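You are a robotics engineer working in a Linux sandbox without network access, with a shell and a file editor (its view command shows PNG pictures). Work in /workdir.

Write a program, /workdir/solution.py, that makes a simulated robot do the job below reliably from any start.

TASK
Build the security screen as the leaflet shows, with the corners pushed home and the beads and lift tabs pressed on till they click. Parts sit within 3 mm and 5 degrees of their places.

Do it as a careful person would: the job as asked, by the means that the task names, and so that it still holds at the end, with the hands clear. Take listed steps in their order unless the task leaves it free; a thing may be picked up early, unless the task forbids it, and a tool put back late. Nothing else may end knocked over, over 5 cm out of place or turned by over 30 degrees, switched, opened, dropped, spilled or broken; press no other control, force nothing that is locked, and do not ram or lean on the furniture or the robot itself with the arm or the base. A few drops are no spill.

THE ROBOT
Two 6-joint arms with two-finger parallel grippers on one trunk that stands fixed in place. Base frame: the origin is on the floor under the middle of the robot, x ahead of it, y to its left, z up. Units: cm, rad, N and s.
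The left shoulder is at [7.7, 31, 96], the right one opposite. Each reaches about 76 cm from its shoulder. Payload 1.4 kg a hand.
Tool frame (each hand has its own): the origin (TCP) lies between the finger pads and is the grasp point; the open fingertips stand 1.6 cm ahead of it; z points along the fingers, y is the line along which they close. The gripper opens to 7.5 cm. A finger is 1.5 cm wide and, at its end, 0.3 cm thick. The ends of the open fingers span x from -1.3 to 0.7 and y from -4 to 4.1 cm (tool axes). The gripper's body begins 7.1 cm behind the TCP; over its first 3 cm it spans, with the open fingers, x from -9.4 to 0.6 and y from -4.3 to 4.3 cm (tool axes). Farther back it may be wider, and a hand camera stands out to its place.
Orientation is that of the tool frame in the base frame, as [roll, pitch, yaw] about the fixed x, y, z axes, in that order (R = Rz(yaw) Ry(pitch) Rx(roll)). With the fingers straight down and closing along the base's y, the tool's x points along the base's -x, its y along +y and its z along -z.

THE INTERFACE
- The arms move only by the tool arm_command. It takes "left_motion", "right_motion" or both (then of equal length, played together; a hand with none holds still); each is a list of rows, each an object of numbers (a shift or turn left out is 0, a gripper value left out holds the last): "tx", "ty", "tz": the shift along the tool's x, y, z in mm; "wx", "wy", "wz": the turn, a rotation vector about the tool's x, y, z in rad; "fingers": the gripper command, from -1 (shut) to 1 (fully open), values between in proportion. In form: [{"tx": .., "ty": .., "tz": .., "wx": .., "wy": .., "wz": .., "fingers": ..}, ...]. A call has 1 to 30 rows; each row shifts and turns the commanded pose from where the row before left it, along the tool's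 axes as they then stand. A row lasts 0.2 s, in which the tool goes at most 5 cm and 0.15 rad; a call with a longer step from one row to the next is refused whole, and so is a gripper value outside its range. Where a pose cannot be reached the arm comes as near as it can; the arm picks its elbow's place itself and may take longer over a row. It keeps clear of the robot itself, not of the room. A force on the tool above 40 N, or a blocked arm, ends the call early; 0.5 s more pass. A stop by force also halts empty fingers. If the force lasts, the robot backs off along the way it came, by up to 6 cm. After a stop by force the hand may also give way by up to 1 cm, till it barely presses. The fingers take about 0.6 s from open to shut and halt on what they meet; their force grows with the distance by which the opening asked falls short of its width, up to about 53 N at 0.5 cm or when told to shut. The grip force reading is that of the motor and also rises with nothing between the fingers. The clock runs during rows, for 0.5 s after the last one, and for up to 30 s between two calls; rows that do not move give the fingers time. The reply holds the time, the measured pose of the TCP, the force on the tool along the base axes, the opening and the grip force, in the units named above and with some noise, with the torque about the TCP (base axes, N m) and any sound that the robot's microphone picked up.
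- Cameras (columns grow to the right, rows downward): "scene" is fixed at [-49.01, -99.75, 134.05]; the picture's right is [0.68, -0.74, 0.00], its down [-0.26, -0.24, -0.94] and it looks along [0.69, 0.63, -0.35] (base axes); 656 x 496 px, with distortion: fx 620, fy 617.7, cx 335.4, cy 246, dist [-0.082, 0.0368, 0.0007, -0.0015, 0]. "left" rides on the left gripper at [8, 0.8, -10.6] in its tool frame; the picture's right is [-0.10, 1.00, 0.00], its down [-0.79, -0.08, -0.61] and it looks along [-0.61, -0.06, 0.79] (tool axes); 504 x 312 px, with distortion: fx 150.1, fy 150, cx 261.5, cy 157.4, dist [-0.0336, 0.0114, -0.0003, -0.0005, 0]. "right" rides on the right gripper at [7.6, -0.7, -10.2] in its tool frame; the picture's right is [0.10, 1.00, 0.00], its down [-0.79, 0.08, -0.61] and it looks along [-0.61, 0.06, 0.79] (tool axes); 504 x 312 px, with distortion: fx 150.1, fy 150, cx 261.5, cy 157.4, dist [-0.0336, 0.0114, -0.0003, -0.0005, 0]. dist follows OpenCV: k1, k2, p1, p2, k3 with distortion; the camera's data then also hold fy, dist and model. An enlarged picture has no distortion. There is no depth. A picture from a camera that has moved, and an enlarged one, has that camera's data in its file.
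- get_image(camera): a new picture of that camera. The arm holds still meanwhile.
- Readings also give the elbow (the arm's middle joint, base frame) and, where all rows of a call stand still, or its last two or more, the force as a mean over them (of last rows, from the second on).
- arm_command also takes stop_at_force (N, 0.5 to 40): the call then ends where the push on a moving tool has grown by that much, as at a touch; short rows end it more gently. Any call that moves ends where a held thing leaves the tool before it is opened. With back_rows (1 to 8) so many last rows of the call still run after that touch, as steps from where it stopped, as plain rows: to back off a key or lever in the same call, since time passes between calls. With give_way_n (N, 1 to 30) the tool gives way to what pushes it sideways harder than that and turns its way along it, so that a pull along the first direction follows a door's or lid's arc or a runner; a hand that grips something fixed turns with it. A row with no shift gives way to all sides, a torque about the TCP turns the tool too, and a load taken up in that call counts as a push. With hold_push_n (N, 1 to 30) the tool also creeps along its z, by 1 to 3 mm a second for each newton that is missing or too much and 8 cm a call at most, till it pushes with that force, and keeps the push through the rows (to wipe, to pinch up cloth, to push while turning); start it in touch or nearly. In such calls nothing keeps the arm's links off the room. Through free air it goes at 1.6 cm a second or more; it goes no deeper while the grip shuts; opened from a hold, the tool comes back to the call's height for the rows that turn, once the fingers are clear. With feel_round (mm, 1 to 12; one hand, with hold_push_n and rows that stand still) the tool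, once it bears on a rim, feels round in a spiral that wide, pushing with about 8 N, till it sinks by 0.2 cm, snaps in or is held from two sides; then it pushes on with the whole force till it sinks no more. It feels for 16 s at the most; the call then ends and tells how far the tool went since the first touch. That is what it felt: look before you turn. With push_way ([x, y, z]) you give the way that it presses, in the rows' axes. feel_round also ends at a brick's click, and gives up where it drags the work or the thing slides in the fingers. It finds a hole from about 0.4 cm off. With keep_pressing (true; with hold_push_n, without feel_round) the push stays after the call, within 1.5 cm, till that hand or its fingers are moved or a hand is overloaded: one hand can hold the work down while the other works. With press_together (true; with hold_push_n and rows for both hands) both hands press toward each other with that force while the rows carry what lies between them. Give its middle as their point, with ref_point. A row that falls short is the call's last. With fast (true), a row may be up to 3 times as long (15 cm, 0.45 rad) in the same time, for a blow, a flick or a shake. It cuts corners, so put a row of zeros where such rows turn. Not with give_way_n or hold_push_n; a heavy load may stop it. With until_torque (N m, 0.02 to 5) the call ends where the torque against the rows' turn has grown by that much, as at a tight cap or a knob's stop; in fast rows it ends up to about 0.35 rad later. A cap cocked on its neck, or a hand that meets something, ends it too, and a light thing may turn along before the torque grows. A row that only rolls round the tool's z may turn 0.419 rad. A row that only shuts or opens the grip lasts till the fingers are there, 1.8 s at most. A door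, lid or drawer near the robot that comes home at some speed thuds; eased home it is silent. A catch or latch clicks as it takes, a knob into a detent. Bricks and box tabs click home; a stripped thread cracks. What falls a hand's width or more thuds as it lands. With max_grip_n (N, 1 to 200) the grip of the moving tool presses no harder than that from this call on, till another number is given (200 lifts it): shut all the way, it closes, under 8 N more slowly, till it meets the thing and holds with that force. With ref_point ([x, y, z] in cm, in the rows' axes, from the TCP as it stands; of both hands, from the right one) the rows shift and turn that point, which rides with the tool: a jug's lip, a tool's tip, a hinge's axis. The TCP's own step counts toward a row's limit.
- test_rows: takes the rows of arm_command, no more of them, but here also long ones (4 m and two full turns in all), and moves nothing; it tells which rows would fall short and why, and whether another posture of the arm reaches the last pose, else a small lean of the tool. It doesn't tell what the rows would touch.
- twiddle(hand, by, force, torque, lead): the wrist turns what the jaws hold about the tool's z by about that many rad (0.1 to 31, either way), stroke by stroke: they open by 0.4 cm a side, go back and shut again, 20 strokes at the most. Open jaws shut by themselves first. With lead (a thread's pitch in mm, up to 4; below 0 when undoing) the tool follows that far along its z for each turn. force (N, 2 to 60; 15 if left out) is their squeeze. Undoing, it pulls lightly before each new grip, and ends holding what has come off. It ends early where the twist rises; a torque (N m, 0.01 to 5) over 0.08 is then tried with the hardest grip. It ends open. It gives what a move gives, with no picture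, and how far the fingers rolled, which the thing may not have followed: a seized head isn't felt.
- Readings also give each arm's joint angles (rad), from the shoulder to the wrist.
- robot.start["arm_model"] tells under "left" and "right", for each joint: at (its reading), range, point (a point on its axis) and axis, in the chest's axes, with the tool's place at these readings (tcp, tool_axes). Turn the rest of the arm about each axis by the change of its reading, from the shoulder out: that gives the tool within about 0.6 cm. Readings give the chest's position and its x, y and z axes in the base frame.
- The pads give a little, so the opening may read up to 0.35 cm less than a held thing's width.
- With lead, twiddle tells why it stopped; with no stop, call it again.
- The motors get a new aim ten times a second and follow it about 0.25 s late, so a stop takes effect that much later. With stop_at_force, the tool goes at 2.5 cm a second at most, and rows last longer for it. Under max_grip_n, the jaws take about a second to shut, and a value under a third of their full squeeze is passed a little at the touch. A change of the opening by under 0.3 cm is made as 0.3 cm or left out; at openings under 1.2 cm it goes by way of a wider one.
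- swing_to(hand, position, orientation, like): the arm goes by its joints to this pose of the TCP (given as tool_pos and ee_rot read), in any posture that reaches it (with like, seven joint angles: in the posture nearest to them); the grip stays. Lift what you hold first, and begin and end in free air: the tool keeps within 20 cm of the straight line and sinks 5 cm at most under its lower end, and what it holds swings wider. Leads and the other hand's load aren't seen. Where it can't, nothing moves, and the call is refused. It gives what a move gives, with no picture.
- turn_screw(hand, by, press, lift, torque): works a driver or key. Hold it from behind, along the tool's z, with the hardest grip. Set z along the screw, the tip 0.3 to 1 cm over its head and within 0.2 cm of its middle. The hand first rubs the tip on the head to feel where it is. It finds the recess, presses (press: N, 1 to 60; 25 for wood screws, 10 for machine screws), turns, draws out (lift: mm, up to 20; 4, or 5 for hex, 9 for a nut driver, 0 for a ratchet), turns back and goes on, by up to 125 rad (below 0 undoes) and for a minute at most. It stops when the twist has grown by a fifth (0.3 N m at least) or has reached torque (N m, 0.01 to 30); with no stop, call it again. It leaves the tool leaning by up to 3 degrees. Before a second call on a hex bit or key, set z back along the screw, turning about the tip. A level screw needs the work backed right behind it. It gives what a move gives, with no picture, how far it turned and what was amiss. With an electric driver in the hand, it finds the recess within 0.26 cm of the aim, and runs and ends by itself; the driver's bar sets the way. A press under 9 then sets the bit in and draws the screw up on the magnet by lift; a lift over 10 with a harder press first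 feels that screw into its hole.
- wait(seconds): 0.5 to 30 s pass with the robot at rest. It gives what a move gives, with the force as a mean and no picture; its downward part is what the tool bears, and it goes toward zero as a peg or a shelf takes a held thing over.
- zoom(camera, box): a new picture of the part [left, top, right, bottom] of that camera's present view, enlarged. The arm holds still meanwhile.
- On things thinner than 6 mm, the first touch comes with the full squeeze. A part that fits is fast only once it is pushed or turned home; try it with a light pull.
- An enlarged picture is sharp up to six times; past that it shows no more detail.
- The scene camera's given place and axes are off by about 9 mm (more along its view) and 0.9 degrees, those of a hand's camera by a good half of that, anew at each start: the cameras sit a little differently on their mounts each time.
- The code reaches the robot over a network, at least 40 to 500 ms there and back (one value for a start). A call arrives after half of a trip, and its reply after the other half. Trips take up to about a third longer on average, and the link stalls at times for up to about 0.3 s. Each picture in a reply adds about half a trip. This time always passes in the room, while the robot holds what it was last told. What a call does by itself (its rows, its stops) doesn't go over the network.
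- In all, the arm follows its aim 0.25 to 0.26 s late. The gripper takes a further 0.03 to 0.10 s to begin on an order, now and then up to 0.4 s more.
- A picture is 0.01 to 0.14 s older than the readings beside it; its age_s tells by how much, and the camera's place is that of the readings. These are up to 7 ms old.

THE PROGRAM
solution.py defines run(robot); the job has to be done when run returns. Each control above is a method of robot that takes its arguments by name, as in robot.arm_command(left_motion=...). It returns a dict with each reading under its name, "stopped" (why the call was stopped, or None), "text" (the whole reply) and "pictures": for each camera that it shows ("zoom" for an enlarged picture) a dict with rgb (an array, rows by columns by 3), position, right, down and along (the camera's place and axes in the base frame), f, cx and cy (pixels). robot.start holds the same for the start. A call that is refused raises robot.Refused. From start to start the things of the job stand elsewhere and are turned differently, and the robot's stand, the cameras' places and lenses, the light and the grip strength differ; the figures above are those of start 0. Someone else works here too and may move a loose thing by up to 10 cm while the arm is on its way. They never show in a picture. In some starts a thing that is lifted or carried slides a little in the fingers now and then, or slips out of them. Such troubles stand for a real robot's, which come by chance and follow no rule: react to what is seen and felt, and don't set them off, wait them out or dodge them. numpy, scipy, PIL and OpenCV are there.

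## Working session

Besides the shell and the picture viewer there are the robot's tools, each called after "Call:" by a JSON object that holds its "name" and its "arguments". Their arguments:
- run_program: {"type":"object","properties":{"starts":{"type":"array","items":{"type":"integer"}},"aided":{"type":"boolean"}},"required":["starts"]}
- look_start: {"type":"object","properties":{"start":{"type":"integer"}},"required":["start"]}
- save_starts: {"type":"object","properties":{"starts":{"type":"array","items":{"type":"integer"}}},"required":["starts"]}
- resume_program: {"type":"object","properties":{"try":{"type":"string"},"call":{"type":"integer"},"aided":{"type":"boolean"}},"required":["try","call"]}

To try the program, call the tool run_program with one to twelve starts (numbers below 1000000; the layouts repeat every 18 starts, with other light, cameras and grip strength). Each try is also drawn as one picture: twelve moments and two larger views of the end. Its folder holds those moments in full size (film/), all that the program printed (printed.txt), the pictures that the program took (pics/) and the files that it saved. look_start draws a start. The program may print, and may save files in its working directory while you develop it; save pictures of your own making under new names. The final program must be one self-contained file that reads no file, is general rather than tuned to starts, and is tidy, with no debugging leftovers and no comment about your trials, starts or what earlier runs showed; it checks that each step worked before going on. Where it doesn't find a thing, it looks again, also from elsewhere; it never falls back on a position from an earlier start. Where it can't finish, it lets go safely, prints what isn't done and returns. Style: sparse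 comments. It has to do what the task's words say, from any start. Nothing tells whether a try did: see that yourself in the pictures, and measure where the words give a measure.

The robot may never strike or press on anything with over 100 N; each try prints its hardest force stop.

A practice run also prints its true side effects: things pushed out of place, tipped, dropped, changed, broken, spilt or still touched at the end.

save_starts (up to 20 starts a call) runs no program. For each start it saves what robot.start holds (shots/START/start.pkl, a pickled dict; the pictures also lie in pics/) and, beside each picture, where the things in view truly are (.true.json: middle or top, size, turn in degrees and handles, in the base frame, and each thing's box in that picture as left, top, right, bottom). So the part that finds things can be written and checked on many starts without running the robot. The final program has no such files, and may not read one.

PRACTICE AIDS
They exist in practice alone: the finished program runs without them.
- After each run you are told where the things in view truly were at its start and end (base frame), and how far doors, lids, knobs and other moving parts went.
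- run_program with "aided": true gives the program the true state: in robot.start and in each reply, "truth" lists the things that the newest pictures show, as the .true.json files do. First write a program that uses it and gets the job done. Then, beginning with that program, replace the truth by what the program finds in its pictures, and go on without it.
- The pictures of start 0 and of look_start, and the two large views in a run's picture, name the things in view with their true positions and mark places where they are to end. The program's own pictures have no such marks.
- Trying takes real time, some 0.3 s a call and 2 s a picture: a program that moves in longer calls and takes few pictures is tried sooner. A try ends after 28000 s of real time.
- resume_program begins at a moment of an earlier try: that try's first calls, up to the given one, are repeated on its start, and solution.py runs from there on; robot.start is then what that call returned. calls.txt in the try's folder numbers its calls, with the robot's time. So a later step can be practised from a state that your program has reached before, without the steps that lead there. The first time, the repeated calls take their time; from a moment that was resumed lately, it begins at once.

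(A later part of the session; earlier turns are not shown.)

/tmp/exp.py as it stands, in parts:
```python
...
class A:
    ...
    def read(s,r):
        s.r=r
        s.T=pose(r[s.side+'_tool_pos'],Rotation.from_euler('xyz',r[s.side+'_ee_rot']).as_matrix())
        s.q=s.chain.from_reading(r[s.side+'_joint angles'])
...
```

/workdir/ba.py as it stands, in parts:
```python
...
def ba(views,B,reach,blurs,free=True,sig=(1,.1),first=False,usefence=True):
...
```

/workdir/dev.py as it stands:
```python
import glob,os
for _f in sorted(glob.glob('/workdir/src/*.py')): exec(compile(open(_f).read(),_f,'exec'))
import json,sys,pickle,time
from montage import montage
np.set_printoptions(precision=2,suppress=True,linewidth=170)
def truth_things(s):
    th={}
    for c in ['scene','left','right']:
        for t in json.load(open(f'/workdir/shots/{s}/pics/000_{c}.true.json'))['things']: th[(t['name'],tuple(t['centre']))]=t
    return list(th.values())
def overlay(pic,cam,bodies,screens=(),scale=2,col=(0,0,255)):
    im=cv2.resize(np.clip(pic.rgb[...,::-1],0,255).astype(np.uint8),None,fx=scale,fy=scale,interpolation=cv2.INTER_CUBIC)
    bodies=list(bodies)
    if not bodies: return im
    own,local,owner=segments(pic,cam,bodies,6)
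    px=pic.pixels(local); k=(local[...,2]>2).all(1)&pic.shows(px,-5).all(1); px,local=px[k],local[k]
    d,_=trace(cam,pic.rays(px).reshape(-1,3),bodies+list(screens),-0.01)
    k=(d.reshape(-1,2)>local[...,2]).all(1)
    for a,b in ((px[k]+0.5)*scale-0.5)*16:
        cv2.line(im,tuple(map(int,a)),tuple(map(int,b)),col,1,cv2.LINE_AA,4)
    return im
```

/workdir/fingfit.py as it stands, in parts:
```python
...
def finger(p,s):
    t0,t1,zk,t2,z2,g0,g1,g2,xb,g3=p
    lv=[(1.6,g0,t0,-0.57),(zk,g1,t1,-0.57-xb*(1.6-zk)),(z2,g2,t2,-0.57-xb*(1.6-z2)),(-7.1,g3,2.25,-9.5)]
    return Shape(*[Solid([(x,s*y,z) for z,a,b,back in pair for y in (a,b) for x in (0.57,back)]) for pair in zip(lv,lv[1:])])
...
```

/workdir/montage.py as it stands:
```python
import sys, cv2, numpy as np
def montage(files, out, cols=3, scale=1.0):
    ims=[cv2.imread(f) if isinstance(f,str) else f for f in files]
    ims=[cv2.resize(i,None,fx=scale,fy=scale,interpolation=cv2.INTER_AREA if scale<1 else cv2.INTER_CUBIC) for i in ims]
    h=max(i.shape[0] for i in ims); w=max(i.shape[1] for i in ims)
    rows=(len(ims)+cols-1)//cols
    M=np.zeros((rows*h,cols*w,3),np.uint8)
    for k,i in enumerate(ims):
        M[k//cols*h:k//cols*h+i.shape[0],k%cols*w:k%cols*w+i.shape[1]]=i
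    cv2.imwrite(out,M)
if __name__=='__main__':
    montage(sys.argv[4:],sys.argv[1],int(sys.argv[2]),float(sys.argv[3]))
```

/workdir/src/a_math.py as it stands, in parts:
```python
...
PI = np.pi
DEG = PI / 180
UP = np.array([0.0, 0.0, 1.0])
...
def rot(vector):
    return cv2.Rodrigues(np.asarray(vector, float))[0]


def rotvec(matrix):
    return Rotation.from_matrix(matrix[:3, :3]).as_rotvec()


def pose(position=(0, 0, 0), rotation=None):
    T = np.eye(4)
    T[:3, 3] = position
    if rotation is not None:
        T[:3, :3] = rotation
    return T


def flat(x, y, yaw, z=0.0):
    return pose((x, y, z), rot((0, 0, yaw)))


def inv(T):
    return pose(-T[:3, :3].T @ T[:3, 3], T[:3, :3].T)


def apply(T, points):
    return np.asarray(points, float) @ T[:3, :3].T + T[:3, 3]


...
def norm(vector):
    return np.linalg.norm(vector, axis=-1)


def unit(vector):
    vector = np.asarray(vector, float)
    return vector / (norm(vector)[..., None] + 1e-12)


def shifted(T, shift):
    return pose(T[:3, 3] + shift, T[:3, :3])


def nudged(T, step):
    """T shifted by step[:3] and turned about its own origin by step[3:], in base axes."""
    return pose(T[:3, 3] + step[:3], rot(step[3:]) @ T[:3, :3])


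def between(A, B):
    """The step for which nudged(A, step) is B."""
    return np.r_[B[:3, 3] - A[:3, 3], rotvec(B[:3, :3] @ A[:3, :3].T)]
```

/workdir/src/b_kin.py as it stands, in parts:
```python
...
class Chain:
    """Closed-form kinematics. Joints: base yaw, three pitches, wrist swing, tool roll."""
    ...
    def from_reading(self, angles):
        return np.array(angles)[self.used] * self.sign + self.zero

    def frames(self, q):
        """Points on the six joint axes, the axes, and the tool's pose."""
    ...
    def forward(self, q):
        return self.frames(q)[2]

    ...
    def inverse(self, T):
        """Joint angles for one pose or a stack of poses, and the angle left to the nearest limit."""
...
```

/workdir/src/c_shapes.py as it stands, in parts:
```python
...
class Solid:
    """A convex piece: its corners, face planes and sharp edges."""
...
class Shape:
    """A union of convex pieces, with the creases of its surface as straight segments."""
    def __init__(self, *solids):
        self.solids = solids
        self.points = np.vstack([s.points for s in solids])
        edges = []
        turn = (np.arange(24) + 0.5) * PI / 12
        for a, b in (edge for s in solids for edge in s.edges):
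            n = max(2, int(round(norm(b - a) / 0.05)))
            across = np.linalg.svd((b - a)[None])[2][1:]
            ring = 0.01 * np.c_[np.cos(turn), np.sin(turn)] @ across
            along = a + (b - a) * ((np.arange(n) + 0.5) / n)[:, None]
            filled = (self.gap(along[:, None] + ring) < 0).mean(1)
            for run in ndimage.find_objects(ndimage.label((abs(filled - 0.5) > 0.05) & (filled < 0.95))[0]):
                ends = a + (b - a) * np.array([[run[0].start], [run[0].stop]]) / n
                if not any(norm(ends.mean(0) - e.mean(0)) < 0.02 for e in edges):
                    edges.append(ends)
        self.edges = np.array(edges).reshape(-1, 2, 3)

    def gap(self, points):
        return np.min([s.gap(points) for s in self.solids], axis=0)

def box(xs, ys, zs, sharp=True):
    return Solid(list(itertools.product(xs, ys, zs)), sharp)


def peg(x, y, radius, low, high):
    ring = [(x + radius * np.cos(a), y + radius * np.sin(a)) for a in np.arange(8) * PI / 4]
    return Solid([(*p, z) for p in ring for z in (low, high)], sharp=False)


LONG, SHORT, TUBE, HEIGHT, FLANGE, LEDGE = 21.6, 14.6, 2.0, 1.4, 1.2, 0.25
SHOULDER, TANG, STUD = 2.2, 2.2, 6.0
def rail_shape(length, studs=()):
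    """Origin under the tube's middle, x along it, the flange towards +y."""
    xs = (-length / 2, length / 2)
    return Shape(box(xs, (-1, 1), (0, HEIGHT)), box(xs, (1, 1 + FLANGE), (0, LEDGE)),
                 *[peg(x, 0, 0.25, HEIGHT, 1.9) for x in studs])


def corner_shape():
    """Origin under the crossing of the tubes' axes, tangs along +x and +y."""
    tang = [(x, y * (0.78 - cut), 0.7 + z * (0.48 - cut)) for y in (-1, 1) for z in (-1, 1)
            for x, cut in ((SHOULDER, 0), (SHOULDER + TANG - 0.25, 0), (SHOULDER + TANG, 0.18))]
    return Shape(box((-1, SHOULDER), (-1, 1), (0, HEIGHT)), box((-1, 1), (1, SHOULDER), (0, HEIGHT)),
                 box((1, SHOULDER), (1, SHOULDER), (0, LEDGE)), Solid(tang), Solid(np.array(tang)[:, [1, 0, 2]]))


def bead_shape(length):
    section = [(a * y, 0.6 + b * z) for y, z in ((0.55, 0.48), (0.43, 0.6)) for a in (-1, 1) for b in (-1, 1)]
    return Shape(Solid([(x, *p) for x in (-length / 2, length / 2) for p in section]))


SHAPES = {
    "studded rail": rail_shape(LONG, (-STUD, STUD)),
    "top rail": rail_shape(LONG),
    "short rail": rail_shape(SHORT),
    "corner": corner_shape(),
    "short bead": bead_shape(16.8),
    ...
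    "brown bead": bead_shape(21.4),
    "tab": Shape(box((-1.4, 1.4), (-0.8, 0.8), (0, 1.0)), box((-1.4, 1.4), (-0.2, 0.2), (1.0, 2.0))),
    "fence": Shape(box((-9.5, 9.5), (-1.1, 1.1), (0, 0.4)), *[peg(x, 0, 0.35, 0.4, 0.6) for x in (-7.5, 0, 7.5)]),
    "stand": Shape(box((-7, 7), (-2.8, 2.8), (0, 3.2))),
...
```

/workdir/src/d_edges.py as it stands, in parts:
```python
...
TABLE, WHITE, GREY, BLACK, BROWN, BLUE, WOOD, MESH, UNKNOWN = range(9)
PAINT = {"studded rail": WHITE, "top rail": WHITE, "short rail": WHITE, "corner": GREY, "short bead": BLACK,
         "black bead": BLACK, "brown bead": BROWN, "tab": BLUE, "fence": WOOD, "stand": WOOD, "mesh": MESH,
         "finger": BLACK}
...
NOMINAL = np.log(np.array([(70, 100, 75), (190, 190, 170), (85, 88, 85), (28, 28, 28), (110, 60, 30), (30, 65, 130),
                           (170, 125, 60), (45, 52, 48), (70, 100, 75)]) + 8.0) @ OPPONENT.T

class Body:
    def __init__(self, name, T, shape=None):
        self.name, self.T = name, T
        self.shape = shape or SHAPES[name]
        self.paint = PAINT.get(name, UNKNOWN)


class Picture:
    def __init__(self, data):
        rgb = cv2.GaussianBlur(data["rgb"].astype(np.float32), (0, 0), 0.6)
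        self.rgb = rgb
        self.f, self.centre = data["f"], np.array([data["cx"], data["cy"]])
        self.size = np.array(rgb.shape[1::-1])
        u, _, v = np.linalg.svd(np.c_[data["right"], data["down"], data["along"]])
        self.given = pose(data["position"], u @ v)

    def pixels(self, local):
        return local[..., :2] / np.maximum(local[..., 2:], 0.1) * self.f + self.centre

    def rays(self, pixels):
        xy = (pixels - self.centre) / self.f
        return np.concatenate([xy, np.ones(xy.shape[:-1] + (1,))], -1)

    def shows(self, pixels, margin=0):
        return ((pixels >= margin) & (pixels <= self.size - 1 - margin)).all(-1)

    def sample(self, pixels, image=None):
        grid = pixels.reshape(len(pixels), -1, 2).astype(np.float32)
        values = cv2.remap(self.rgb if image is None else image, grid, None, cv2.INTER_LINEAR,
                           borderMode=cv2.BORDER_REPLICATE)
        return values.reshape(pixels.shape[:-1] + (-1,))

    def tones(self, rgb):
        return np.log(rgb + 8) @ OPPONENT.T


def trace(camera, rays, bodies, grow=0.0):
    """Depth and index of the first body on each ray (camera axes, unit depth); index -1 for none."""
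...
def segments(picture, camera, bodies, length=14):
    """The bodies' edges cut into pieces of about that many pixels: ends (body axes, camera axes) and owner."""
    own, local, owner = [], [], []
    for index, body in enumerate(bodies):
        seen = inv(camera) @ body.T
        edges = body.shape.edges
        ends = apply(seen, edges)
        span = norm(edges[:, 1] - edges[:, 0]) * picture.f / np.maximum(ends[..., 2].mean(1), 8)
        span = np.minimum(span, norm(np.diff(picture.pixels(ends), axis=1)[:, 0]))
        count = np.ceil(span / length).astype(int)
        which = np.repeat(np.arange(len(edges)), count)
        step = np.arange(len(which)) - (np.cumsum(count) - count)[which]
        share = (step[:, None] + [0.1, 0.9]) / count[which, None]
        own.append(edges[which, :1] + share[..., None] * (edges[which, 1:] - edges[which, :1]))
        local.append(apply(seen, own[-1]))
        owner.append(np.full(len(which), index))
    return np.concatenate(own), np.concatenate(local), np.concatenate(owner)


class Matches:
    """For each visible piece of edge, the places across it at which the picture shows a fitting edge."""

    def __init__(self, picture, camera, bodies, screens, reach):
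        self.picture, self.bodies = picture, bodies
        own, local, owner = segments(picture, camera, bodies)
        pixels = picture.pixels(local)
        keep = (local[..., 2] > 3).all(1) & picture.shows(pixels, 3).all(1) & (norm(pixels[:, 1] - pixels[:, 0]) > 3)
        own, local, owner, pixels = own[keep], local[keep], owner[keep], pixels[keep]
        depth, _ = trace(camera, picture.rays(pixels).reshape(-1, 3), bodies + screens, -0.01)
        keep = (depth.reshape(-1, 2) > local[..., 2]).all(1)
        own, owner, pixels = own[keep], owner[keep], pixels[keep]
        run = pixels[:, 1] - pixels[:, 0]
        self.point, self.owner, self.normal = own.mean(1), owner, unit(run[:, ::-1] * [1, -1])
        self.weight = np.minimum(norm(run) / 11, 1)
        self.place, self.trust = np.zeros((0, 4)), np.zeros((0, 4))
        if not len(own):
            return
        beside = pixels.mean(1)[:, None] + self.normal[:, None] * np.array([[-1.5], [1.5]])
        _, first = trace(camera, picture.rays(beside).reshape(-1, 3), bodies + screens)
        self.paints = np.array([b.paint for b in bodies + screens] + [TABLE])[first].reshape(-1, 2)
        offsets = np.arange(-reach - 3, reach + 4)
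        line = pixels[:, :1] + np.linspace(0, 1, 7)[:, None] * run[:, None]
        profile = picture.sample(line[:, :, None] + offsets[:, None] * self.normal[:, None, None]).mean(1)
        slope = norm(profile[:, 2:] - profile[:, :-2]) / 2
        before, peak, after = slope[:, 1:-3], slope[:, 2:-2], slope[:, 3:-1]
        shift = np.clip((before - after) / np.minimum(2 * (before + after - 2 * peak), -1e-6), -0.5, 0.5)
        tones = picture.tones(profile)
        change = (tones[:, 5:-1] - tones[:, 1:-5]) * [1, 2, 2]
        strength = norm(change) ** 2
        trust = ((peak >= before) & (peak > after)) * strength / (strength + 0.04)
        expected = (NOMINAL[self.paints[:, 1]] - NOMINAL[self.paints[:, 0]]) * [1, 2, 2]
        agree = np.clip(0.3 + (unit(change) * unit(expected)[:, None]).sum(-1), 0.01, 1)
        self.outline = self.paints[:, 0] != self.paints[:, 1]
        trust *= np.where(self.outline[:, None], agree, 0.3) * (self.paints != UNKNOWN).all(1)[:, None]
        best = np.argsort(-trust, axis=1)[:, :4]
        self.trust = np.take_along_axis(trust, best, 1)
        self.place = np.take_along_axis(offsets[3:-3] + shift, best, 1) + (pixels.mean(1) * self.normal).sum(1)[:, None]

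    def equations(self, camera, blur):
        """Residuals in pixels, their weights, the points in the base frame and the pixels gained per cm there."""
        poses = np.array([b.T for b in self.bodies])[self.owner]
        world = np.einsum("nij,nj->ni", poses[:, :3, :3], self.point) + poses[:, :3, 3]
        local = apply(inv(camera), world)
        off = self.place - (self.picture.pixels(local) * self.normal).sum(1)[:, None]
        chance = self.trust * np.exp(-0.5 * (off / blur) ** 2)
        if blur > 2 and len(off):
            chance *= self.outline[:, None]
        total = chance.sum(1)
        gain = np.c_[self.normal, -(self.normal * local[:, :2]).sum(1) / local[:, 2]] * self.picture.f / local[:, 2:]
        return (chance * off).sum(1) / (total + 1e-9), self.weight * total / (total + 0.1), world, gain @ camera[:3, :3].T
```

View /workdir/v/a.png

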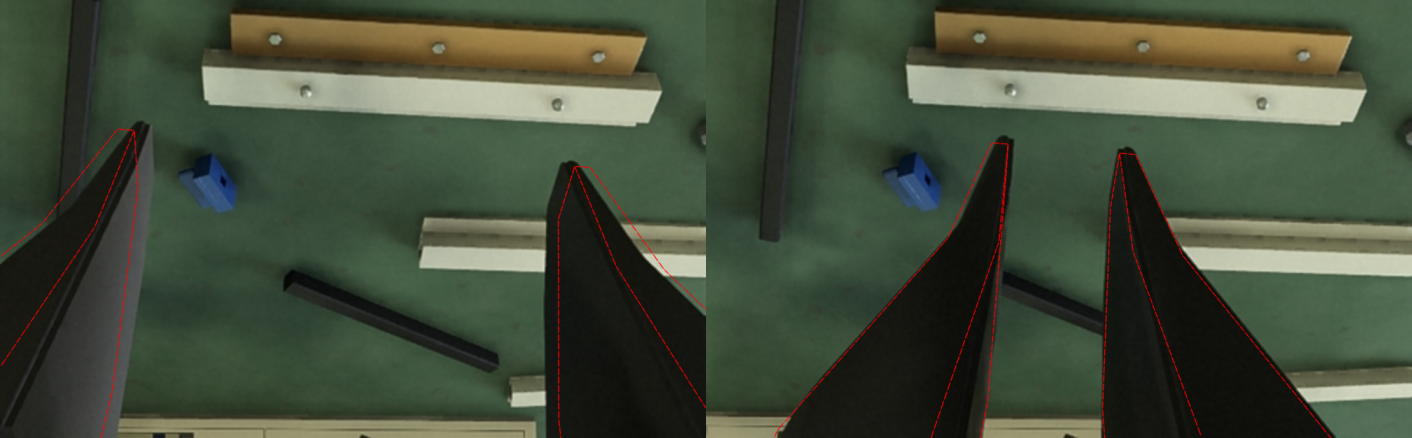

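```bash
cd /workdir; mkdir -p old; cp -r src old/src1; python3 - <<'EOF'
s=open('/workdir/src/c_shapes.py').read()
s=s.replace('''def peg(''','''def plate(xs, ys, height):
    """A low box, whose lower edges are lost in its shadow."""
    solid = box(xs, ys, (0, height))
    solid.edges = [edge for edge in solid.edges if edge[:, 2].min() > 0]
    return solid


def peg(''')
s=s.replace('box(xs, (1, 1 + FLANGE), (0, LEDGE))','plate(xs, (1, 1 + FLANGE), LEDGE)').replace('box((1, SHOULDER), (1, SHOULDER), (0, LEDGE))','plate((1, SHOULDER), (1, SHOULDER), LEDGE)')
s=s.replace('box((-9.5, 9.5), (-1.1, 1.1), (0, 0.4))','plate((-9.5, 9.5), (-1.1, 1.1), 0.4)').replace('SHOULDER + TANG - 0.25','SHOULDER + TANG - 0.2').replace('(-0.2, 0.2), (1.0, 2.0)','(-0.17, 0.17), (1.0, 2.0)')
s=s.replace('((0.55, 0.48), (0.43, 0.6))','((0.55, 0.5), (0.45, 0.6))')
s+='''
def finger_shape(side, spare=0.0):
    """In tool axes, with the pad at y = 0."""
    levels = [(TIP + spare, 0.0, 0.27, -0.57), (-1.1, 0.02, 0.75, -2.85), (-4.7, 0.3, 2.23, -5.9), (-7.1, 0.3, 2.25, -9.5)]
    return Shape(*[Solid([(x, side * y, z) for z, inner, outer, back in pair for y in (inner - spare, outer + spare)
                          for x in (0.57 + spare, back - spare)], sharp=not spare) for pair in zip(levels, levels[1:])])


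TIP = 1.6
FINGERS = {side: finger_shape(side) for side in (-1, 1)}
FINGER_COVERS = {side: finger_shape(side, 0.1) for side in (-1, 1)}
PALM = Shape(box((-9.8, 1.0), (-5, 5), (-9.6, -6.9), False), box((-7.8, -1), (-3.4, 3.4), (-27, -9), False))
CAMERA_BOOM = Shape(box((-1, 11), (-2.5, 2.5), (-14, -9.5), False))

'''
open('/workdir/src/c_shapes.py','w').write(s)

s=open('/workdir/src/d_edges.py').read()
a=s.index('class Body:');b=s.index('class Picture:')
s=s[:a]+'''class Body:
    """A shape placed relative to its parent: the room (None), a hand or another body."""

    def __init__(self, name, rel, shape=None, parent=None):
        self.name, self.rel, self.parent = name, rel, parent
        self.shape = shape or SHAPES[name]
        self.paint = PAINT.get(name, UNKNOWN)
        self.slot = None

    @property
    def T(self):
        return self.rel if self.parent is None else self.parent.T @ self.rel

    @property
    def root(self):
        return self.parent.root if isinstance(self.parent, Body) else self

    @property
    def points(self):
        return apply(self.T, self.shape.points)

    @property
    def middle(self):
        return apply(self.T, self.shape.middle)


'''+s[b:]
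s=s.replace('''ends (body axes, camera axes) and owner."""
    own, local, owner = [], [], []''','''ends (body, camera axes), body and edge."""
    own, local, owner, edge = [], [], [], []''')
s=s.replace('''    return np.concatenate(own), np.concatenate(local), np.concatenate(owner)''','''        edge.append(which + 200 * index)
    return [np.concatenate(column) for column in (own, local, owner, edge)]''')
a=s.index('class Matches:')
s=s[:a]+'''class Matches:
    """The pieces of edge that a picture should show, and the places across them where it does show one."""

    def __init__(self, picture, camera, bodies, screens):
        self.picture, self.bodies = picture, bodies
        own, local, owner, edge = segments(picture, camera, bodies)
        pixels = picture.pixels(local)
        length = norm(pixels[:, 1] - pixels[:, 0])
        keep = np.flatnonzero((local[..., 2] > 3).all(1) & picture.shows(pixels, 3).all(1) & (length > 3))
        depth, _ = trace(camera, picture.rays(pixels[keep]).reshape(-1, 3), bodies + screens, -0.01)
        keep = keep[(depth.reshape(-1, 2) > local[keep, :, 2]).all(1)]
        normal = unit((pixels[keep, 1] - pixels[keep, 0])[:, ::-1] * [1, -1])
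        beside = pixels[keep].mean(1)[:, None] + normal[:, None] * np.array([[-1.5], [1.5]])
        _, first = trace(camera, picture.rays(beside).reshape(-1, 3), bodies + screens)
        paints = np.array([b.paint for b in bodies + screens] + [TABLE])[first].reshape(-1, 2)
        known = (paints != UNKNOWN).all(1)
        keep, self.normal, self.paints = keep[known], normal[known], paints[known]
        self.point, self.owner, self.ends = own[keep].mean(1), owner[keep], pixels[keep]
        self.outline = self.paints[:, 0] != self.paints[:, 1]
        self.weight = np.minimum(length[keep] / 11, 1) / (1 + np.bincount(edge[keep])[edge[keep]] / 4)
        self.place = self.trust = np.zeros((len(keep), 1))

    def search(self, reach):
        if not len(self.point):
            return self
        offsets = np.arange(-reach - 3, reach + 4)
        line = self.ends[:, :1] + np.linspace(0, 1, 7)[:, None] * (self.ends[:, 1:] - self.ends[:, :1])
        profile = self.picture.sample(line[:, :, None] + offsets[:, None] * self.normal[:, None, None]).mean(1)
        slope = norm(profile[:, 2:] - profile[:, :-2]) / 2
        before, peak, after = slope[:, 1:-3], slope[:, 2:-2], slope[:, 3:-1]
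        shift = np.clip((before - after) / np.minimum(2 * (before + after - 2 * peak), -1e-6), -0.5, 0.5)
        tones = self.picture.tones(profile)
        change = (tones[:, 5:-1] - tones[:, 1:-5]) * [1, 2, 2]
        strength = norm(change) ** 2
        trust = ((peak >= before) & (peak > after)) * strength / (strength + 0.04)
        expected = (NOMINAL[self.paints[:, 1]] - NOMINAL[self.paints[:, 0]]) * [1, 2, 2]
        agree = np.clip(0.3 + (unit(change) * unit(expected)[:, None]).sum(-1), 0.01, 1)
        trust *= np.where(self.outline[:, None], agree, 0.3)
        best = np.argsort(-trust, axis=1)[:, :5]
        self.trust = np.take_along_axis(trust, best, 1)
        middle = (self.ends.mean(1) * self.normal).sum(1)
        self.place = np.take_along_axis(offsets[3:-3] + shift, best, 1) + middle[:, None]
        return self

    def project(self, camera):
        """Updates the points' places in the base frame, the pixels gained per cm there, and the pixels off."""
        poses = np.array([b.T for b in self.bodies])[self.owner]
        self.world = np.einsum("nij,nj->ni", poses[:, :3, :3], self.point) + poses[:, :3, 3]
        local = apply(inv(camera), self.world)
        self.off = self.place - (self.picture.pixels(local) * self.normal).sum(1)[:, None]
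        gain = np.c_[self.normal, -(self.normal * local[:, :2]).sum(1) / local[:, 2]] * self.picture.f / local[:, 2:]
        self.gain = gain @ camera[:3, :3].T
        self.floor = np.hypot(0.9, 0.025 * norm(gain))
        return self

    def twist_gain(self, T):
        return np.c_[self.gain, np.cross(self.world - T[:3, 3], self.gain)]

    def residuals(self, blur):
        """Pixels off, and the support (0 to 1) that the picture gives to each piece within that blur."""
        chance = self.trust * np.exp(-0.5 * (self.off / blur[:, None]) ** 2)
        chance *= (self.outline | (blur < 2.5 * self.floor))[:, None]
        total = chance.sum(1)
        return (chance * self.off).sum(1) / (total + 1e-9), total / (total + 0.1)

'''
open('/workdir/src/d_edges.py','w').write(s)
s=open('/workdir/src/c_shapes.py').read()
s=s.replace('''        edges = []
        turn''','''        self.middle = (self.points.min(0) + self.points.max(0)) / 2
        edges = []
        turn''')
s=s.replace('''        self.edges = np.array(edges).reshape(-1, 2, 3)
''','''        self.edges = np.array(edges).reshape(-1, 2, 3)
        dots = np.vstack([self.points] + [np.linspace(a, b, int(norm(b - a)) + 2) for s in solids for a, b in s.edges])
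        self.dots = dots[np.unique(np.floor(dots / 0.7), axis=0, return_index=True)[1]]
''')
open('/workdir/src/c_shapes.py','w').write(s)
s=open('/workdir/dev.py').read().replace('own,local,owner=segments','own,local,owner,_=segments');open('/workdir/dev.py','w').write(s)
EOF
cat > src/e_hand.py <<'EOF'

# ---------------------------------------------------------------- one arm

TOP = 74.0
OPEN = 7.5
ROW_KEYS = ("tx", "ty", "tz", "wx", "wy", "wz")

# What separates an arm's readings from its true pose, and how large each part may be.
OFFSET, SAG, STRETCH, BASE, TOOL, MOUNT, SLACK = (slice(a, b) for a, b in (
    (0, 6), (6, 10), (10, 16), (16, 19), (19, 22), (22, 28), (28, 34)))
ARM_SPREAD = np.r_[0.012, [0.05] * 5, 0.002, 0.003, 0.007, 0.007, [0.004] * 6, 0.3, 0.3, 0.6, [0.1] * 3,
                   0.4, 0.4, 1.2, [0.006] * 3, [0.07] * 3, [0.003] * 3]
MID_POSTURE = np.array([0, 0.8, 1.3, 1.0, 0, 0])


class Failed(Exception):
    pass


class Hand:
    def __init__(self, robot, side):
        self.robot, self.side = robot, side
        self.chain = Chain(robot.start["arm_model"][side], np.array(robot.start["chest position"]))
        self.out = np.sign(self.chain.base[1])
        self.error = np.zeros(len(ARM_SPREAD))
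        self.mount = np.eye(4)
        self.covers = [Body("cover", np.eye(4), FINGER_COVERS[s], self) for s in (-1, 1)]
        self.palm = Body("palm", np.eye(4), PALM, self)
        self.boom = Body("boom", np.eye(4), CAMERA_BOOM, self)
        self.held = self.slot = None
        self.clicks = 0
        self.take_reading(robot.start)
        self.mount = inv(self.read) @ Picture(robot.start["pictures"][side]).given
        self.update()
        self.command, self.aim, self.looked_from = self.read, self.T, self.q

    def take_reading(self, reply):
        turn = Rotation.from_euler("xyz", reply[self.side + "_ee_rot"]).as_matrix()
        self.read = pose(reply[self.side + "_tool_pos"], turn)
        self.q = self.chain.from_reading(reply[self.side + "_joint angles"])
        self.width = reply[self.side + "_width"]
        self.force = np.array(reply.get(self.side + "_mean force", reply[self.side + "_ft_force"]))
        for sign, cover in zip((-1, 1), self.covers):
            cover.rel = pose((0, sign * self.width / 2, 0))
        self.update()

    def joint_errors(self, q):
        points, axes, T = self.chain.frames(q)
        centres = np.vstack([(points[1:4] + points[2:5]) / 2, points[4] + 6 * T[:3, 2]])
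        weights = np.array([0.144, 0.096, 0.046, 0.108])
        load = np.array([np.cross(UP, weights[min(j - 1, 3):] @ (centres[min(j - 1, 3):] - points[j])) @ axes[j]
                         for j in range(1, 5)])
        return self.error[OFFSET] + np.r_[0, self.error[SAG] * load, 0] + self.error[STRETCH] * (q - MID_POSTURE)

    def update(self):
        """Works out the true poses of tool and camera from the readings."""
        self.true_q = self.q + self.joint_errors(self.q)
        T = nudged(self.chain.forward(self.true_q), between(self.chain.forward(self.q), self.read))
        self.T = nudged(shifted(T, self.error[BASE]) @ pose(self.error[TOOL]), self.error[SLACK])
        self.camera = self.T @ self.mount @ nudged(np.eye(4), self.error[MOUNT])

    def sensitivity(self):
        """How tool and camera shift and turn with each of the arm's errors."""
        kept, T, camera = self.error, self.T, self.camera
        columns = []
        for step in np.eye(len(kept)) * 1e-4:
            self.error = kept + step
            self.update()
            columns.append(np.r_[between(T, self.T), between(camera, self.camera)] / 1e-4)
        self.error = kept
        self.update()
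        return np.split(np.array(columns).T, 2)

    def reading_for(self, T):
        T = shifted(nudged(T, -self.error[SLACK]) @ pose(-self.error[TOOL]), -self.error[BASE])
        q = self.chain.inverse(T)[0]
        return self.chain.forward(q - self.joint_errors(q - self.error[OFFSET]))

    def joints(self, T):
        """True joint angles for true poses, and the angle left to the nearest limit."""
        T = np.array(T)
        T[..., :3, 3] -= self.error[BASE]
        q, room = self.chain.inverse(T)
        motor = q - self.error[OFFSET]
        return q, np.minimum(room + 0.03, np.minimum(motor - self.chain.low, self.chain.high - motor).min(-1))

    def rows(self, commands, width=None):
        rows = []
        for command in commands:
            step, self.command = inv(self.command) @ command, command
            rows.append(dict(zip(ROW_KEYS, map(float, np.r_[10 * step[:3, 3], rotvec(step)]))))
            if width is not None:
                rows[-1]["fingers"] = float(np.clip(2 * width / OPEN - 1, -1, 1))
        return rows

    def digest(self, reply):
        self.take_reading(reply)
        self.clicks += "click" in reply["text"]
        done = not reply["stopped"] and self.side + " hand out of reach" not in reply["text"]
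        if not done:
            self.command, self.aim = self.read, self.T
        return done

    def send(self, commands, width=None, **options):
        for start in range(0, len(commands), 30):
            motion = {self.side + "_motion": self.rows(commands[start:start + 30], width)}
            if not self.digest(self.robot.arm_command(**motion, **options)):
                return False
        return True

    def ramp(self, command, pace=1.5, count=1):
        step = between(self.command, command)
        count = max(count, int(max(norm(step[:3]) / pace, norm(step[3:]) / 0.1)) + 1)
        return [nudged(self.command, step * k / count) for k in range(1, count + 1)]

    def line(self, T, pace=1.5, width=None, **options):
        self.aim = T
        return self.send(self.ramp(self.reading_for(T), pace), width, **options)

    def settle(self, T, within=0.05, tries=5, axes=(1, 1, 1, 1, 1, 1)):
        """Leads the command past T until the joints' friction has let the tool get there."""
        self.aim = T
        for _ in range(tries):
            miss = between(self.T, T) * axes
            if norm(miss[:3]) < within and norm(miss[3:]) < within / 5:
                return True
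            if not self.send(self.ramp(nudged(self.command, 0.8 * miss))):
                break
        return norm((between(self.T, T) * axes)[:3]) < 2 * within

    def set_width(self, width, force=200):
        self.send([self.command], width, max_grip_n=force)
        for _ in range(4):
            before = self.width
            if abs(before - width) < 0.15:
                break
            self.send([self.command])
            if abs(before - self.width) < 0.05:
                break

EOF
cat > src/f_world.py <<'EOF'

# ---------------------------------------------------------------- what is known about the bench

class World:
    """One Gaussian estimate of both arms' errors and of every body's pose, corrected by each picture."""

    def __init__(self, robot):
        self.robot = robot
        self.hands = self.left, self.right = Hand(robot, "left"), Hand(robot, "right")
        size = len(ARM_SPREAD)
        self.left.slot, self.right.slot = slice(0, size), slice(size, 2 * size)
        self.cov = np.diag(np.tile(ARM_SPREAD, 2) ** 2)
        self.bodies = []
        self.pictures = []

    def other(self, hand):
        return self.right if hand is self.left else self.left

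    def named(self, *names):
        return [b for b in self.bodies if b.name in names]

    def group(self, body):
        return [b for b in self.bodies if b.root is body.root]

    def add(self, body):
        body.slot = slice(len(self.cov), len(self.cov) + 6)
        self.cov = np.pad(self.cov, (0, 6))
        self.bodies.append(body)
        return body

    def doubt(self, body, shift, turn, lying=True):
        """Forgets how well a body's pose is known. A lying body can only slide and spin."""
        spread = np.diag([shift, shift, 0, 0, 0, turn] if lying else np.r_[np.ones(3) * shift, np.ones(3) * turn])
        lever = np.eye(6)
        lever[:3, 3:] = np.cross(np.eye(3), body.T[:3, 3] - self.centre(body)).T
        spread = np.kron(np.eye(2), body.T[:3, :3].T) @ lever @ spread
        self.cov[body.slot], self.cov[:, body.slot] = 0, 0
        self.cov[body.slot, body.slot] = spread @ spread.T

    def centre(self, body):
        return np.mean([b.middle for b in self.group(body)], axis=0)

    def screens(self, hand):
        other = self.other(hand)
        return hand.covers + other.covers + [hand.palm, other.palm, other.boom]

    def shoot(self, hand, points=None, most=3.6):
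        """A picture from the hand's camera, enlarged to show those points."""
        lens = self.robot.start["pictures"][hand.side]
        size = np.array(lens["rgb"].shape[1::-1], float)
        low, high = np.zeros(2), size
        if points is not None:
            local = apply(inv(hand.camera), points)
            xy = local[:, :2] / np.maximum(local[:, 2:], 1)
            square = np.minimum((xy ** 2).sum(1, keepdims=True), 3)
            bent = xy * (1 + lens["dist"][0] * square + lens["dist"][1] * square ** 2)
            pixels = np.clip(bent * lens["f"] + [lens["cx"], lens["cy"]], 0, size)
            span = size * np.clip(((np.ptp(pixels, axis=0) + 24) / size).max(), 1 / most, 1)
            low = np.clip((pixels.min(0) + pixels.max(0) - span) / 2, 0, size - span)
            high = low + span
        return self.zoom(hand, np.r_[low, high])

    def zoom(self, hand, corners):
        reply = self.robot.zoom(camera=hand.side, box=[int(round(v)) for v in corners])
        return Picture(reply["pictures"]["zoom"])

    def look(self, hand, *subjects, wide=True):
        self.pictures = [self.shoot(hand, points) for points in [None] * wide + list(subjects)]
        self.fit(hand, self.pictures)

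    def age(self):
        """The arms' unexplained slack fades as they move."""
        for hand in self.hands:
            keep = np.exp(-norm(hand.q - hand.looked_from) / 0.5)
            index = np.arange(len(self.cov))[hand.slot][SLACK]
            self.cov[index] *= keep
            self.cov[:, index] *= keep
            self.cov[index, index] += (1.02 - keep ** 2) * ARM_SPREAD[SLACK] ** 2
            hand.error[SLACK] *= keep
            hand.looked_from = hand.q
            hand.update()

    def jacobian(self, hand, matches, sensitivity):
        J = np.zeros((len(matches.point), len(self.cov)))
        J[:, hand.slot] = -matches.twist_gain(hand.camera) @ sensitivity[hand][1]
        for index in np.unique(matches.owner):
            root, rows = matches.bodies[index].root, matches.owner == index
            if root.slot:
                J[rows, root.slot] = matches.twist_gain(root.T)[rows] @ np.kron(np.eye(2), root.T[:3, :3])
            if root.parent:
                J[rows, root.parent.slot] += matches.twist_gain(root.parent.T)[rows] @ sensitivity[root.parent][0]
        return J

    def fit(self, hand, pictures, bodies=None, screens=None):
        self.age()
        bodies = self.bodies if bodies is None else bodies
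        screens = self.screens(hand) if screens is None else screens
        roots = [b for b in self.bodies if b.root is b]
        errors, places = [h.error for h in self.hands], [b.rel for b in roots]
        sensitivity = {h: h.sensitivity() for h in self.hands if h is hand or h.held}
        step, identity = np.zeros(len(self.cov)), np.eye(len(self.cov))
        for stage in ((1.3, 1.0, 0.8, 0.6), (0.45, 0.33, 0.25, 0.18), (0.12, 0.06, 0, 0)):
            found = []
            for picture in pictures:
                matches = Matches(picture, hand.camera, bodies, screens).project(hand.camera)
                J = self.jacobian(hand, matches, sensitivity)
                spread = np.clip(np.sqrt(np.abs((J @ self.cov * J).sum(1))), 2, 25)
                found.append((matches.search(int(min(2.2 * stage[0] * spread.max(initial=0), 45)) + 4), J, spread))
            for share in stage:
                H, g = np.zeros_like(self.cov), np.zeros(len(self.cov))
                for matches, J, spread in found:
                    blur = np.maximum(matches.project(hand.camera).floor, share * spread)
                    off, support = matches.residuals(blur)
                    weight = support * matches.weight / blur ** 2 * (2 if share else 1)
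                    H += J.T @ (J * weight[:, None])
                    g += J.T @ (weight * off)
                step = self.cov @ np.linalg.solve(identity + H @ self.cov, g + H @ step)
                for h, error in zip(self.hands, errors):
                    h.error = error + step[h.slot]
                    h.update()
                for body, place in zip(roots, places):
                    body.rel = place @ nudged(np.eye(4), step[body.slot])
        cov = np.linalg.solve(identity + self.cov @ H, self.cov)
        self.cov = (cov + cov.T) / 2

    def agreement(self, hand, pictures, bodies):
        """How far (0 to 1) the pictures bear out the bodies' outline, in the worst direction, and how much they show."""
        screens = [b for b in self.bodies if b not in bodies] + self.screens(hand)
        seen, borne, amount = np.zeros((3, 3)), np.zeros((3, 3)), 0.0
        centre = pose(np.mean([b.middle for b in bodies], axis=0))
        size = max(norm(b.points - centre[:3, 3]).max() for b in bodies)
        for picture in pictures:
            matches = Matches(picture, hand.camera, bodies, screens).search(5).project(hand.camera)
            support = matches.residuals(matches.floor)[1]
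            J = matches.twist_gain(centre)[:, [0, 1, 5]] / norm(matches.gain)[:, None] * [1, 1, 2 / size]
            weight = matches.weight * matches.outline
            seen += J.T @ (J * weight[:, None])
            borne += J.T @ (J * (weight * support)[:, None])
            amount += weight.sum()
        mean = np.trace(borne) / (np.trace(seen) + 1e-6)
        worst = np.linalg.eigvals(np.linalg.solve(seen + 0.5 * np.eye(3), borne + 0.5 * mean * np.eye(3))).real.min()
        return worst, amount

    def calibrate_camera(self, hand):
        """Finds the camera's place on the hand from the outline of the fingers."""
        for width, most in ((3.0, 1.0), (3.0, 2.0), (5.0, 3.6), (OPEN, 3.6)):
            if abs(hand.width - width) > 0.3:
                hand.set_width(width)
            fingers = [Body("finger", cover.rel, FINGERS[s], hand) for s, cover in zip((-1, 1), hand.covers)]
            cuff = Body("cuff", np.eye(4), Shape(box((-10, 1), (-8, 8), (-9, -3.2), False)), hand)
            self.pictures = [self.shoot(hand, apply(hand.T, [(0, 0, 0)]), most)]
            self.fit(hand, self.pictures, fingers, [cuff])

EOF
cat > src/g_plan.py <<'EOF'

# ---------------------------------------------------------------- moving without touching

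# Balls (x, y, z, radius) in tool axes that cover the hand, and dots on one finger.
HAND_BALLS = np.array([(x, y, -8.2, 1.9) for x in (-8.4, -5.7, -3, -0.3) for y in (-3.1, 0, 3.1)]
                      + [(-4.4, 0, z, 3.6) for z in (-11.5, -14.5, -17.5)] + [(-8.6, 0, -10.5, 2.2)]
                      + [(x, 0, -12, 1.6) for x in (0.5, 3, 5.5)] + [(8.7, 0, -11.6, 2.9)])
FINGER_DOTS = np.array([(x, y, z, radius) for z, outer, back, count, radius in (
    (1.6, 0.27, -0.57, 3, 0), (1.0, 0.38, -1.1, 3, 0), (0.3, 0.5, -1.7, 4, 0), (-1.1, 0.75, -2.9, 4, 0.1),
    (-3, 1.5, -4.5, 4, 0.3), (-4.7, 2.2, -6.2, 4, 0.4), (-6.2, 2.2, -9.5, 5, 0.5))
    for x in np.linspace(back, 0.57, count) for y in (0, outer)])
ROBOT = Body("robot", np.eye(4), Shape(box((-9, 16.8), (-47, 47), (78.5, 85.5), False),
                                       box((-9, 3), (-5, 5), (85, 190), False)))


def facing(heading, tilt=0.0, lean=0.0):
    """Fingers down with the camera on the side opposite to heading; tilt swings the tips towards heading."""
    return rot(heading * UP) @ rot((lean, 0, 0)) @ rot((0, PI - tilt, 0))


def carry(T, dots):
    world = np.einsum("nij,kj->nki", T[:, :3, :3], dots[:, :3]) + T[:, None, :3, 3]
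    return np.concatenate([world, np.broadcast_to(dots[:, 3:], world.shape[:2] + (1,))], -1)


def finger_dots(width):
    return np.vstack([(FINGER_DOTS + [0, width / 2, 0, 0]) * [1, side, 1, 1] for side in (-1, 1)])


def arm_balls(hand, q, T):
    chain = hand.chain
    out = np.c_[np.cos(q[:, 0]), np.sin(q[:, 0]), np.zeros(len(q))]

    def towards(angle):
        return np.sin(angle)[:, None] * out + np.cos(angle)[:, None] * UP

    shoulder = chain.base + chain.shoulder * out
    elbow = shoulder + chain.upper * towards(q[:, 1])
    wrist = elbow + chain.fore * towards(q[:, 1] + q[:, 2] + chain.crook)
    pitch = q[:, 1:4].sum(1)
    motor = wrist + chain.neck * towards(pitch) + 6.3 * towards(pitch - PI / 2)
    centres = [*np.linspace(shoulder, elbow, 5), *np.linspace(elbow, wrist, 6)[1:], motor]
    links = np.concatenate([np.stack(centres, 1), np.full((len(q), len(centres), 1), 4.8)], -1)
    return np.concatenate([links, carry(T, HAND_BALLS)], 1)


def gap_to(balls, bodies, horizon=4.0):
    """For each set of balls, the least distance to the bodies (up to horizon)."""
    flat_balls = balls.reshape(-1, 4)
    gaps = np.full(len(flat_balls), horizon)
    low, high = (flat_balls[:, :3] + sign * (flat_balls[:, 3:] + horizon) for sign in (-1, 1))
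    for body in bodies:
        points = body.points
        near = np.flatnonzero(low[:, 2] < points[:, 2].max())
        near = near[((low[near] < points.max(0)) & (high[near] > points.min(0))).all(1)]
        if len(near):
            gap = body.shape.gap(apply(inv(body.T), flat_balls[near, :3])) - flat_balls[near, 3]
            standing = body.name in ("mesh", "leaflet") and np.ptp(points[:, 2]) > 8
            gaps[near] = np.minimum(gaps[near], gap - 0.8 * standing)
    return gaps.reshape(balls.shape[:2]).min(1)


class Planner:
    def __init__(self, world):
        self.world = world
        self.random = np.random.default_rng(0)

    def load_dots(self, body, rel):
        """Dots, in tool axes, on a body and all that is fixed to it when it is held at rel."""
        back = rel @ inv(body.T)
        dots = np.vstack([apply(back @ b.T, b.shape.dots) for b in self.world.group(body)])
        return np.c_[dots, np.zeros(len(dots))]

    def clearance(self, hand, T, width, ignore=(), load=None, partner=True):
        """For each pose, the least distance of arm, fingers and load to anything else; negative out of reach."""
        T = np.array(T).reshape(-1, 4, 4)
        q, room = hand.joints(T)
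        result, fine = np.full(len(T), -9.0), room > 0.02
        if not fine.any():
            return result
        q, T = q[fine], T[fine]
        dots = finger_dots(width) if load is None else np.vstack([finger_dots(width), load])
        arm = arm_balls(hand, q, T)
        balls = np.concatenate([arm[:, 3:], carry(T, dots)], 1)
        bodies = [b for b in self.world.bodies if b not in ignore and b.root.parent is not hand]
        gaps = np.minimum(gap_to(balls, bodies + [ROBOT]), (balls[..., 2] - balls[..., 3]).min(1) - TOP)
        theirs = arm[:, :4]
        gaps = np.minimum(gaps, (norm(arm[:, 11:, None, :3] - theirs[:, None, :, :3]) - 8).min((1, 2)))
        if partner:
            other = self.world.other(hand)
            tips = np.array([(x, s * other.width / 2, z, r) for s in (-1, 1) for x, z, r in ((0, 0, 1.8), (-2, -4, 3.5))])
            theirs = np.vstack([arm_balls(other, other.true_q[None], other.T[None])[0], carry(other.T[None], tips)[0]])
            mine = np.concatenate([arm[:, 3:], carry(T, dots[::5])], 1)
            square = (mine[..., :3] ** 2).sum(-1)[..., None] + (theirs[:, :3] ** 2).sum(-1) - 2 * mine[..., :3] @ theirs[:, :3].T
            gaps = np.minimum(gaps, (np.sqrt(np.abs(square)) - mine[..., 3:] - theirs[:, 3]).min((1, 2)) - 1)
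        result[fine] = gaps
        return result

    def coordinates(self, hand, T):
        """A pose as base yaw, wrist radius, fingertip height, hand pitch, swing and roll."""
        q = hand.chain.inverse(T)[0]
        radius = norm((apply(T, hand.chain.wrist) - hand.chain.base)[:2])
        return np.array([q[0], radius, T[2, 3], q[1:4].sum(), q[4], q[5]])

    def sweep(self, hand, knots):
        pieces = []
        for a, b in zip(knots, knots[1:]):
            count = int(norm((b - a) * [50, 1, 1, 25, 20, 14]) / 1.2) + 1
            pieces.append(np.linspace(a, b, count + 1)[1:])
        u = np.vstack(pieces)
        T = np.tile(np.eye(4), (len(u), 1, 1))
        T[:, :3, :3] = (Rotation.from_euler("ZYX", u[:, [0, 3, 4]]) * Rotation.from_euler("Z", u[:, 5:])).as_matrix()
        wrist = hand.chain.base[:2] + u[:, 1:2] * np.c_[np.cos(u[:, 0]), np.sin(u[:, 0])]
        T[:, :2, 3] = wrist - (T[:, :3, :3] @ hand.chain.wrist)[:, :2]
        T[:, 2, 3] = u[:, 2]
        return T

    def route(self, hand, goal, width, partner=True):
        load = self.load_dots(hand.held, hand.held.rel) if hand.held else None
        ends = self.clearance(hand, [hand.T, goal], width, load=load, partner=partner)
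        if ends[1] < 0:
            return None
        a, b = self.coordinates(hand, hand.T), self.coordinates(hand, goal)
        for attempt in range(160):
            spread = np.array([0.3, 9, 9, 0.4, 0.3, 0.5]) * min(1.5, attempt / 25)
            vias = [a + (b - a) * share + spread * self.random.normal(size=6) * [1, 1, 0, 1, 1, 1]
                    + [0, 0, spread[2] * self.random.uniform(0.5, 2.5), -spread[3] / 2, 0, 0]
                    for share in ((0.5,), (0.1, 0.9))[attempt % 2]]
            path = self.sweep(hand, [a, *vias, b])
            index = np.arange(len(path))
            wanted = np.minimum(1.5, np.minimum(ends[0] + 0.15 * index, ends[1] + 0.15 * index[::-1]) - 0.25)
            wanted[2:] = np.maximum(wanted[2:], -1 + 0.15 * index[2:]).clip(max=np.maximum(wanted[2:], 0))
            if hand.joints(path[2:])[1].min(initial=1) > 0.02 and all(
                    (self.clearance(hand, path[k::3], width, load=load, partner=partner) >= wanted[k::3]).all()
                    for k in range(min(3, len(path)))):
                return path
        return None

    def travel(self, hand, goal, width=None):
        """Moves through free air; the other arm makes way if it has to."""
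        self.world.age()
        widest = max(hand.width, width or 0)
        path = self.route(hand, goal, widest)
        other = self.world.other(hand)
        if path is None and not other.held and norm(other.T[:3, 3] - self.rest(other)[:3, 3]) > 3:
            self.park(other)
            path = self.route(hand, goal, widest)
        if path is None:
            raise Failed("no free way for the %s arm" % hand.side)
        commands = [hand.command]
        for T in [*path[2:-2:3], goal]:
            target, last = hand.reading_for(T), commands[-1]
            step = between(last, target)
            count = int(max(norm(step[:3]) / 4.8, norm(step[3:]) / 0.145)) + 1
            commands += [nudged(last, step * k / count) for k in range(1, count + 1)]
        hand.aim = goal
        if not hand.send(commands[1:], width):
            raise Failed("the %s arm was stopped on its way" % hand.side)

    def rest(self, hand):
        heading = 0.6 * hand.out
        return pose(hand.chain.base + rot(heading * UP) @ (24, 0, 5), facing(heading, 0.25))

    def park(self, hand):
        path = self.route(hand, self.rest(hand), hand.width)
        if path is None:
            raise Failed("no free way for the %s arm" % hand.side)
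        self.travel(hand, self.rest(hand))

EOF
```

```text
(no output)
```

```bash
cd /workdir; cat > src/h_grips.py <<'EOF'

# ---------------------------------------------------------------- grips

X_AXIS, Y_AXIS = np.eye(3)[:2]
RAILS = ("studded rail", "top rail", "short rail")
BEADS = ("short bead", "black bead", "brown bead")
TILTS = np.array([-25, -15, -7, 0, 7, 14, 21, 28, 35, 41]) * DEG


class Grip:
    """A tool pose at which the jaws close on a body."""

    def __init__(self, T, width, opening, tilt, lean, cost):
        self.T, self.width, self.opening, self.tilt, self.lean, self.cost = T, width, opening, tilt, lean, cost


def tips_at(point, rotation, height, opening=0.0):
    """The tool pose that has the fingertips round that point, their lowest corner at that height."""
    ends = np.array([(x, y * (opening / 2 + 0.27), TIP) for x in (-0.57, 0.57) for y in (-1, 1)]) @ rotation.T
    position = point - rotation @ (0, 0, TIP - 0.4)
    position[2] = TOP + height - ends[:, 2].min()
    return pose(position, rotation)


def grips_on(T, sites, tilts=TILTS, leans=(0,), spare=1.4):
    """Grips on a body lying at T. A site is a middle, a closing axis, a width, a fingertip height and a cost."""
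    grips = []
    for middle, axis, width, height, cost in sites:
        across = T[:3, :3] @ axis
        opening = min(OPEN, width + spare)
        for side, tilt, lean in itertools.product((-1, 1), tilts, leans):
            rotation = facing(np.arctan2(across[1], across[0]) + side * PI / 2, tilt, lean)
            grips.append(Grip(tips_at(apply(T, middle), rotation, height, opening), width, opening, tilt, lean,
                              cost + 2 * tilt ** 2 + 12 * abs(lean)))
    return grips


def across(body, places, cost=0.0):
    """Sites across a rail or bead."""
    width, height = (TUBE, LEDGE + 0.17) if body.name in RAILS else (1.1, 0.25)
    return [((x, 0, 0), Y_AXIS, width, height, cost * abs(x)) for x in places]


CORNER_SITES = [((0, 1.7, 0), Y_AXIS, 5.4, 0.2, 0), ((1.7, 0, 0), X_AXIS, 5.4, 0.2, 0)]
TANG_SITES = [((3.2, 0, 0), Y_AXIS, 1.56, 0.2, 1), ((0, 3.2, 0), X_AXIS, 1.56, 0.2, 1)]
TAB_SITES = [((0, 0, 0.6), X_AXIS, 2.8, 0.25, 0)]

EOF
cat >> dev.py <<'EOF'
def truth_bodies(things):
    B=[];nl=0
    for t in things:
        x,y,_=t['centre'];T=flat(x,y,t['yaw']*DEG,74);n=t['name']
        if 'rail' in n: B.append(Body({'stu':'studded rail','pla':'top rail','sho':'short rail'}[n[:3]],T@flat(0,-0.6,0)))
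        elif 'corner' in n: B.append(Body('corner',T@flat(-1.7,-1.7,0)))
        elif 'short' in n: B.append(Body('short bead',T))
        elif 'long' in n: B.append(Body(['brown bead','black bead'][nl],T)); nl+=1
        elif 'tab' in n: B.append(Body('tab',T@pose((0,1,0.8),rot((PI/2,0,0)))))
        elif 'stand' in n: B.append(Body('stand',T@flat(0,0,PI/2)))
        elif 'mesh' in n: B.append(Body('mesh',flat(x,y,t['yaw']*DEG,82.95)@pose((0,0.1,0),rot((PI/2,0,0)))))
    return B
class Fake:
    def __init__(s,n): s.start=pickle.load(open(f'/workdir/shots/{n}/start.pkl','rb'))
EOF
cat > /tmp/reach.py <<'EOF'
import sys; sys.path.insert(0,'/workdir')
from dev import *
for s in range(18):
    w=World(Fake(s));P=Planner(w)
    for b in truth_bodies(truth_things(s)): w.add(b)
    out=[];t=time.time()
    for b in w.bodies:
        L=b.shape.points[:,0].max()
        sites=across(b,np.linspace(1-L,L-1,9),0.1) if b.name in RAILS+BEADS else CORNER_SITES+TANG_SITES if b.name=='corner' else TAB_SITES if b.name=='tab' else []
        if not sites: continue
        best=None
        for lean in (0,5,10,15,20,25,30,35):
            G=grips_on(b.T,sites,leans=(lean*DEG,-lean*DEG) if lean else (0,),spare=1.0)
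            for h in w.hands:
                c=P.clearance(h,[g.T for g in G],sites[0][2]+1,ignore=[b]+(w.named('mesh') if b.name in BEADS+('tab',) else []),partner=False)
                for g,cc in zip(G,c):
                    if cc>0.05 and(best is None or g.cost<best[0].cost):best=(g,h)
            if best:break
        if not best: out.append(f'{b.name} NONE')
        elif best[0].lean or best[0].tilt>.6: out.append(f'{b.name} {best[1].side[0]} t{best[0].tilt/DEG:.0f} l{best[0].lean/DEG:.0f}')
    print(s,out,round(time.time()-t,1))
for h in w.hands: print(h.joints(P.rest(h)),P.rest(h)[:3,3],P.clearance(h,P.rest(h),7.5))
EOF
python3 /tmp/reach.py
```

```text
0 ['short rail l t-15 l-20'] 0.2
1 ['short bead l t41 l5'] 0.2
2 ['corner l t35 l0'] 0.2
3 ['corner l t41 l0'] 0.2
4 [] 0.2
5 [] 0.2
6 ['top rail l t35 l0'] 0.1
7 ['studded rail r t41 l-20', 'short rail l t0 l20'] 0.3
8 ['top rail l t41 l0'] 0.1
9 ['top rail r t41 l0'] 0.2
10 [] 0.1
11 [] 0.1
12 [] 0.2
13 ['short rail l t0 l-10'] 0.2
14 ['short rail l t41 l0', 'corner l t35 l0'] 0.1
15 ['top rail l t35 l0'] 0.1
16 ['studded rail l t-25 l-5', 'short rail l t-25 l-10'] 0.2
17 [] 0.2
(array([ 0.6 , -0.18,  1.85,  1.22, -0.  , -0.  ]), np.float64(0.32072983305705605)) [ 25.81  43.55 100.99] [4.]
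(array([-0.6 , -0.18,  1.85,  1.22,  0.  ,  0.  ]), np.float64(0.32031210890605255)) [ 25.81 -43.55 100.99] [4.]
```

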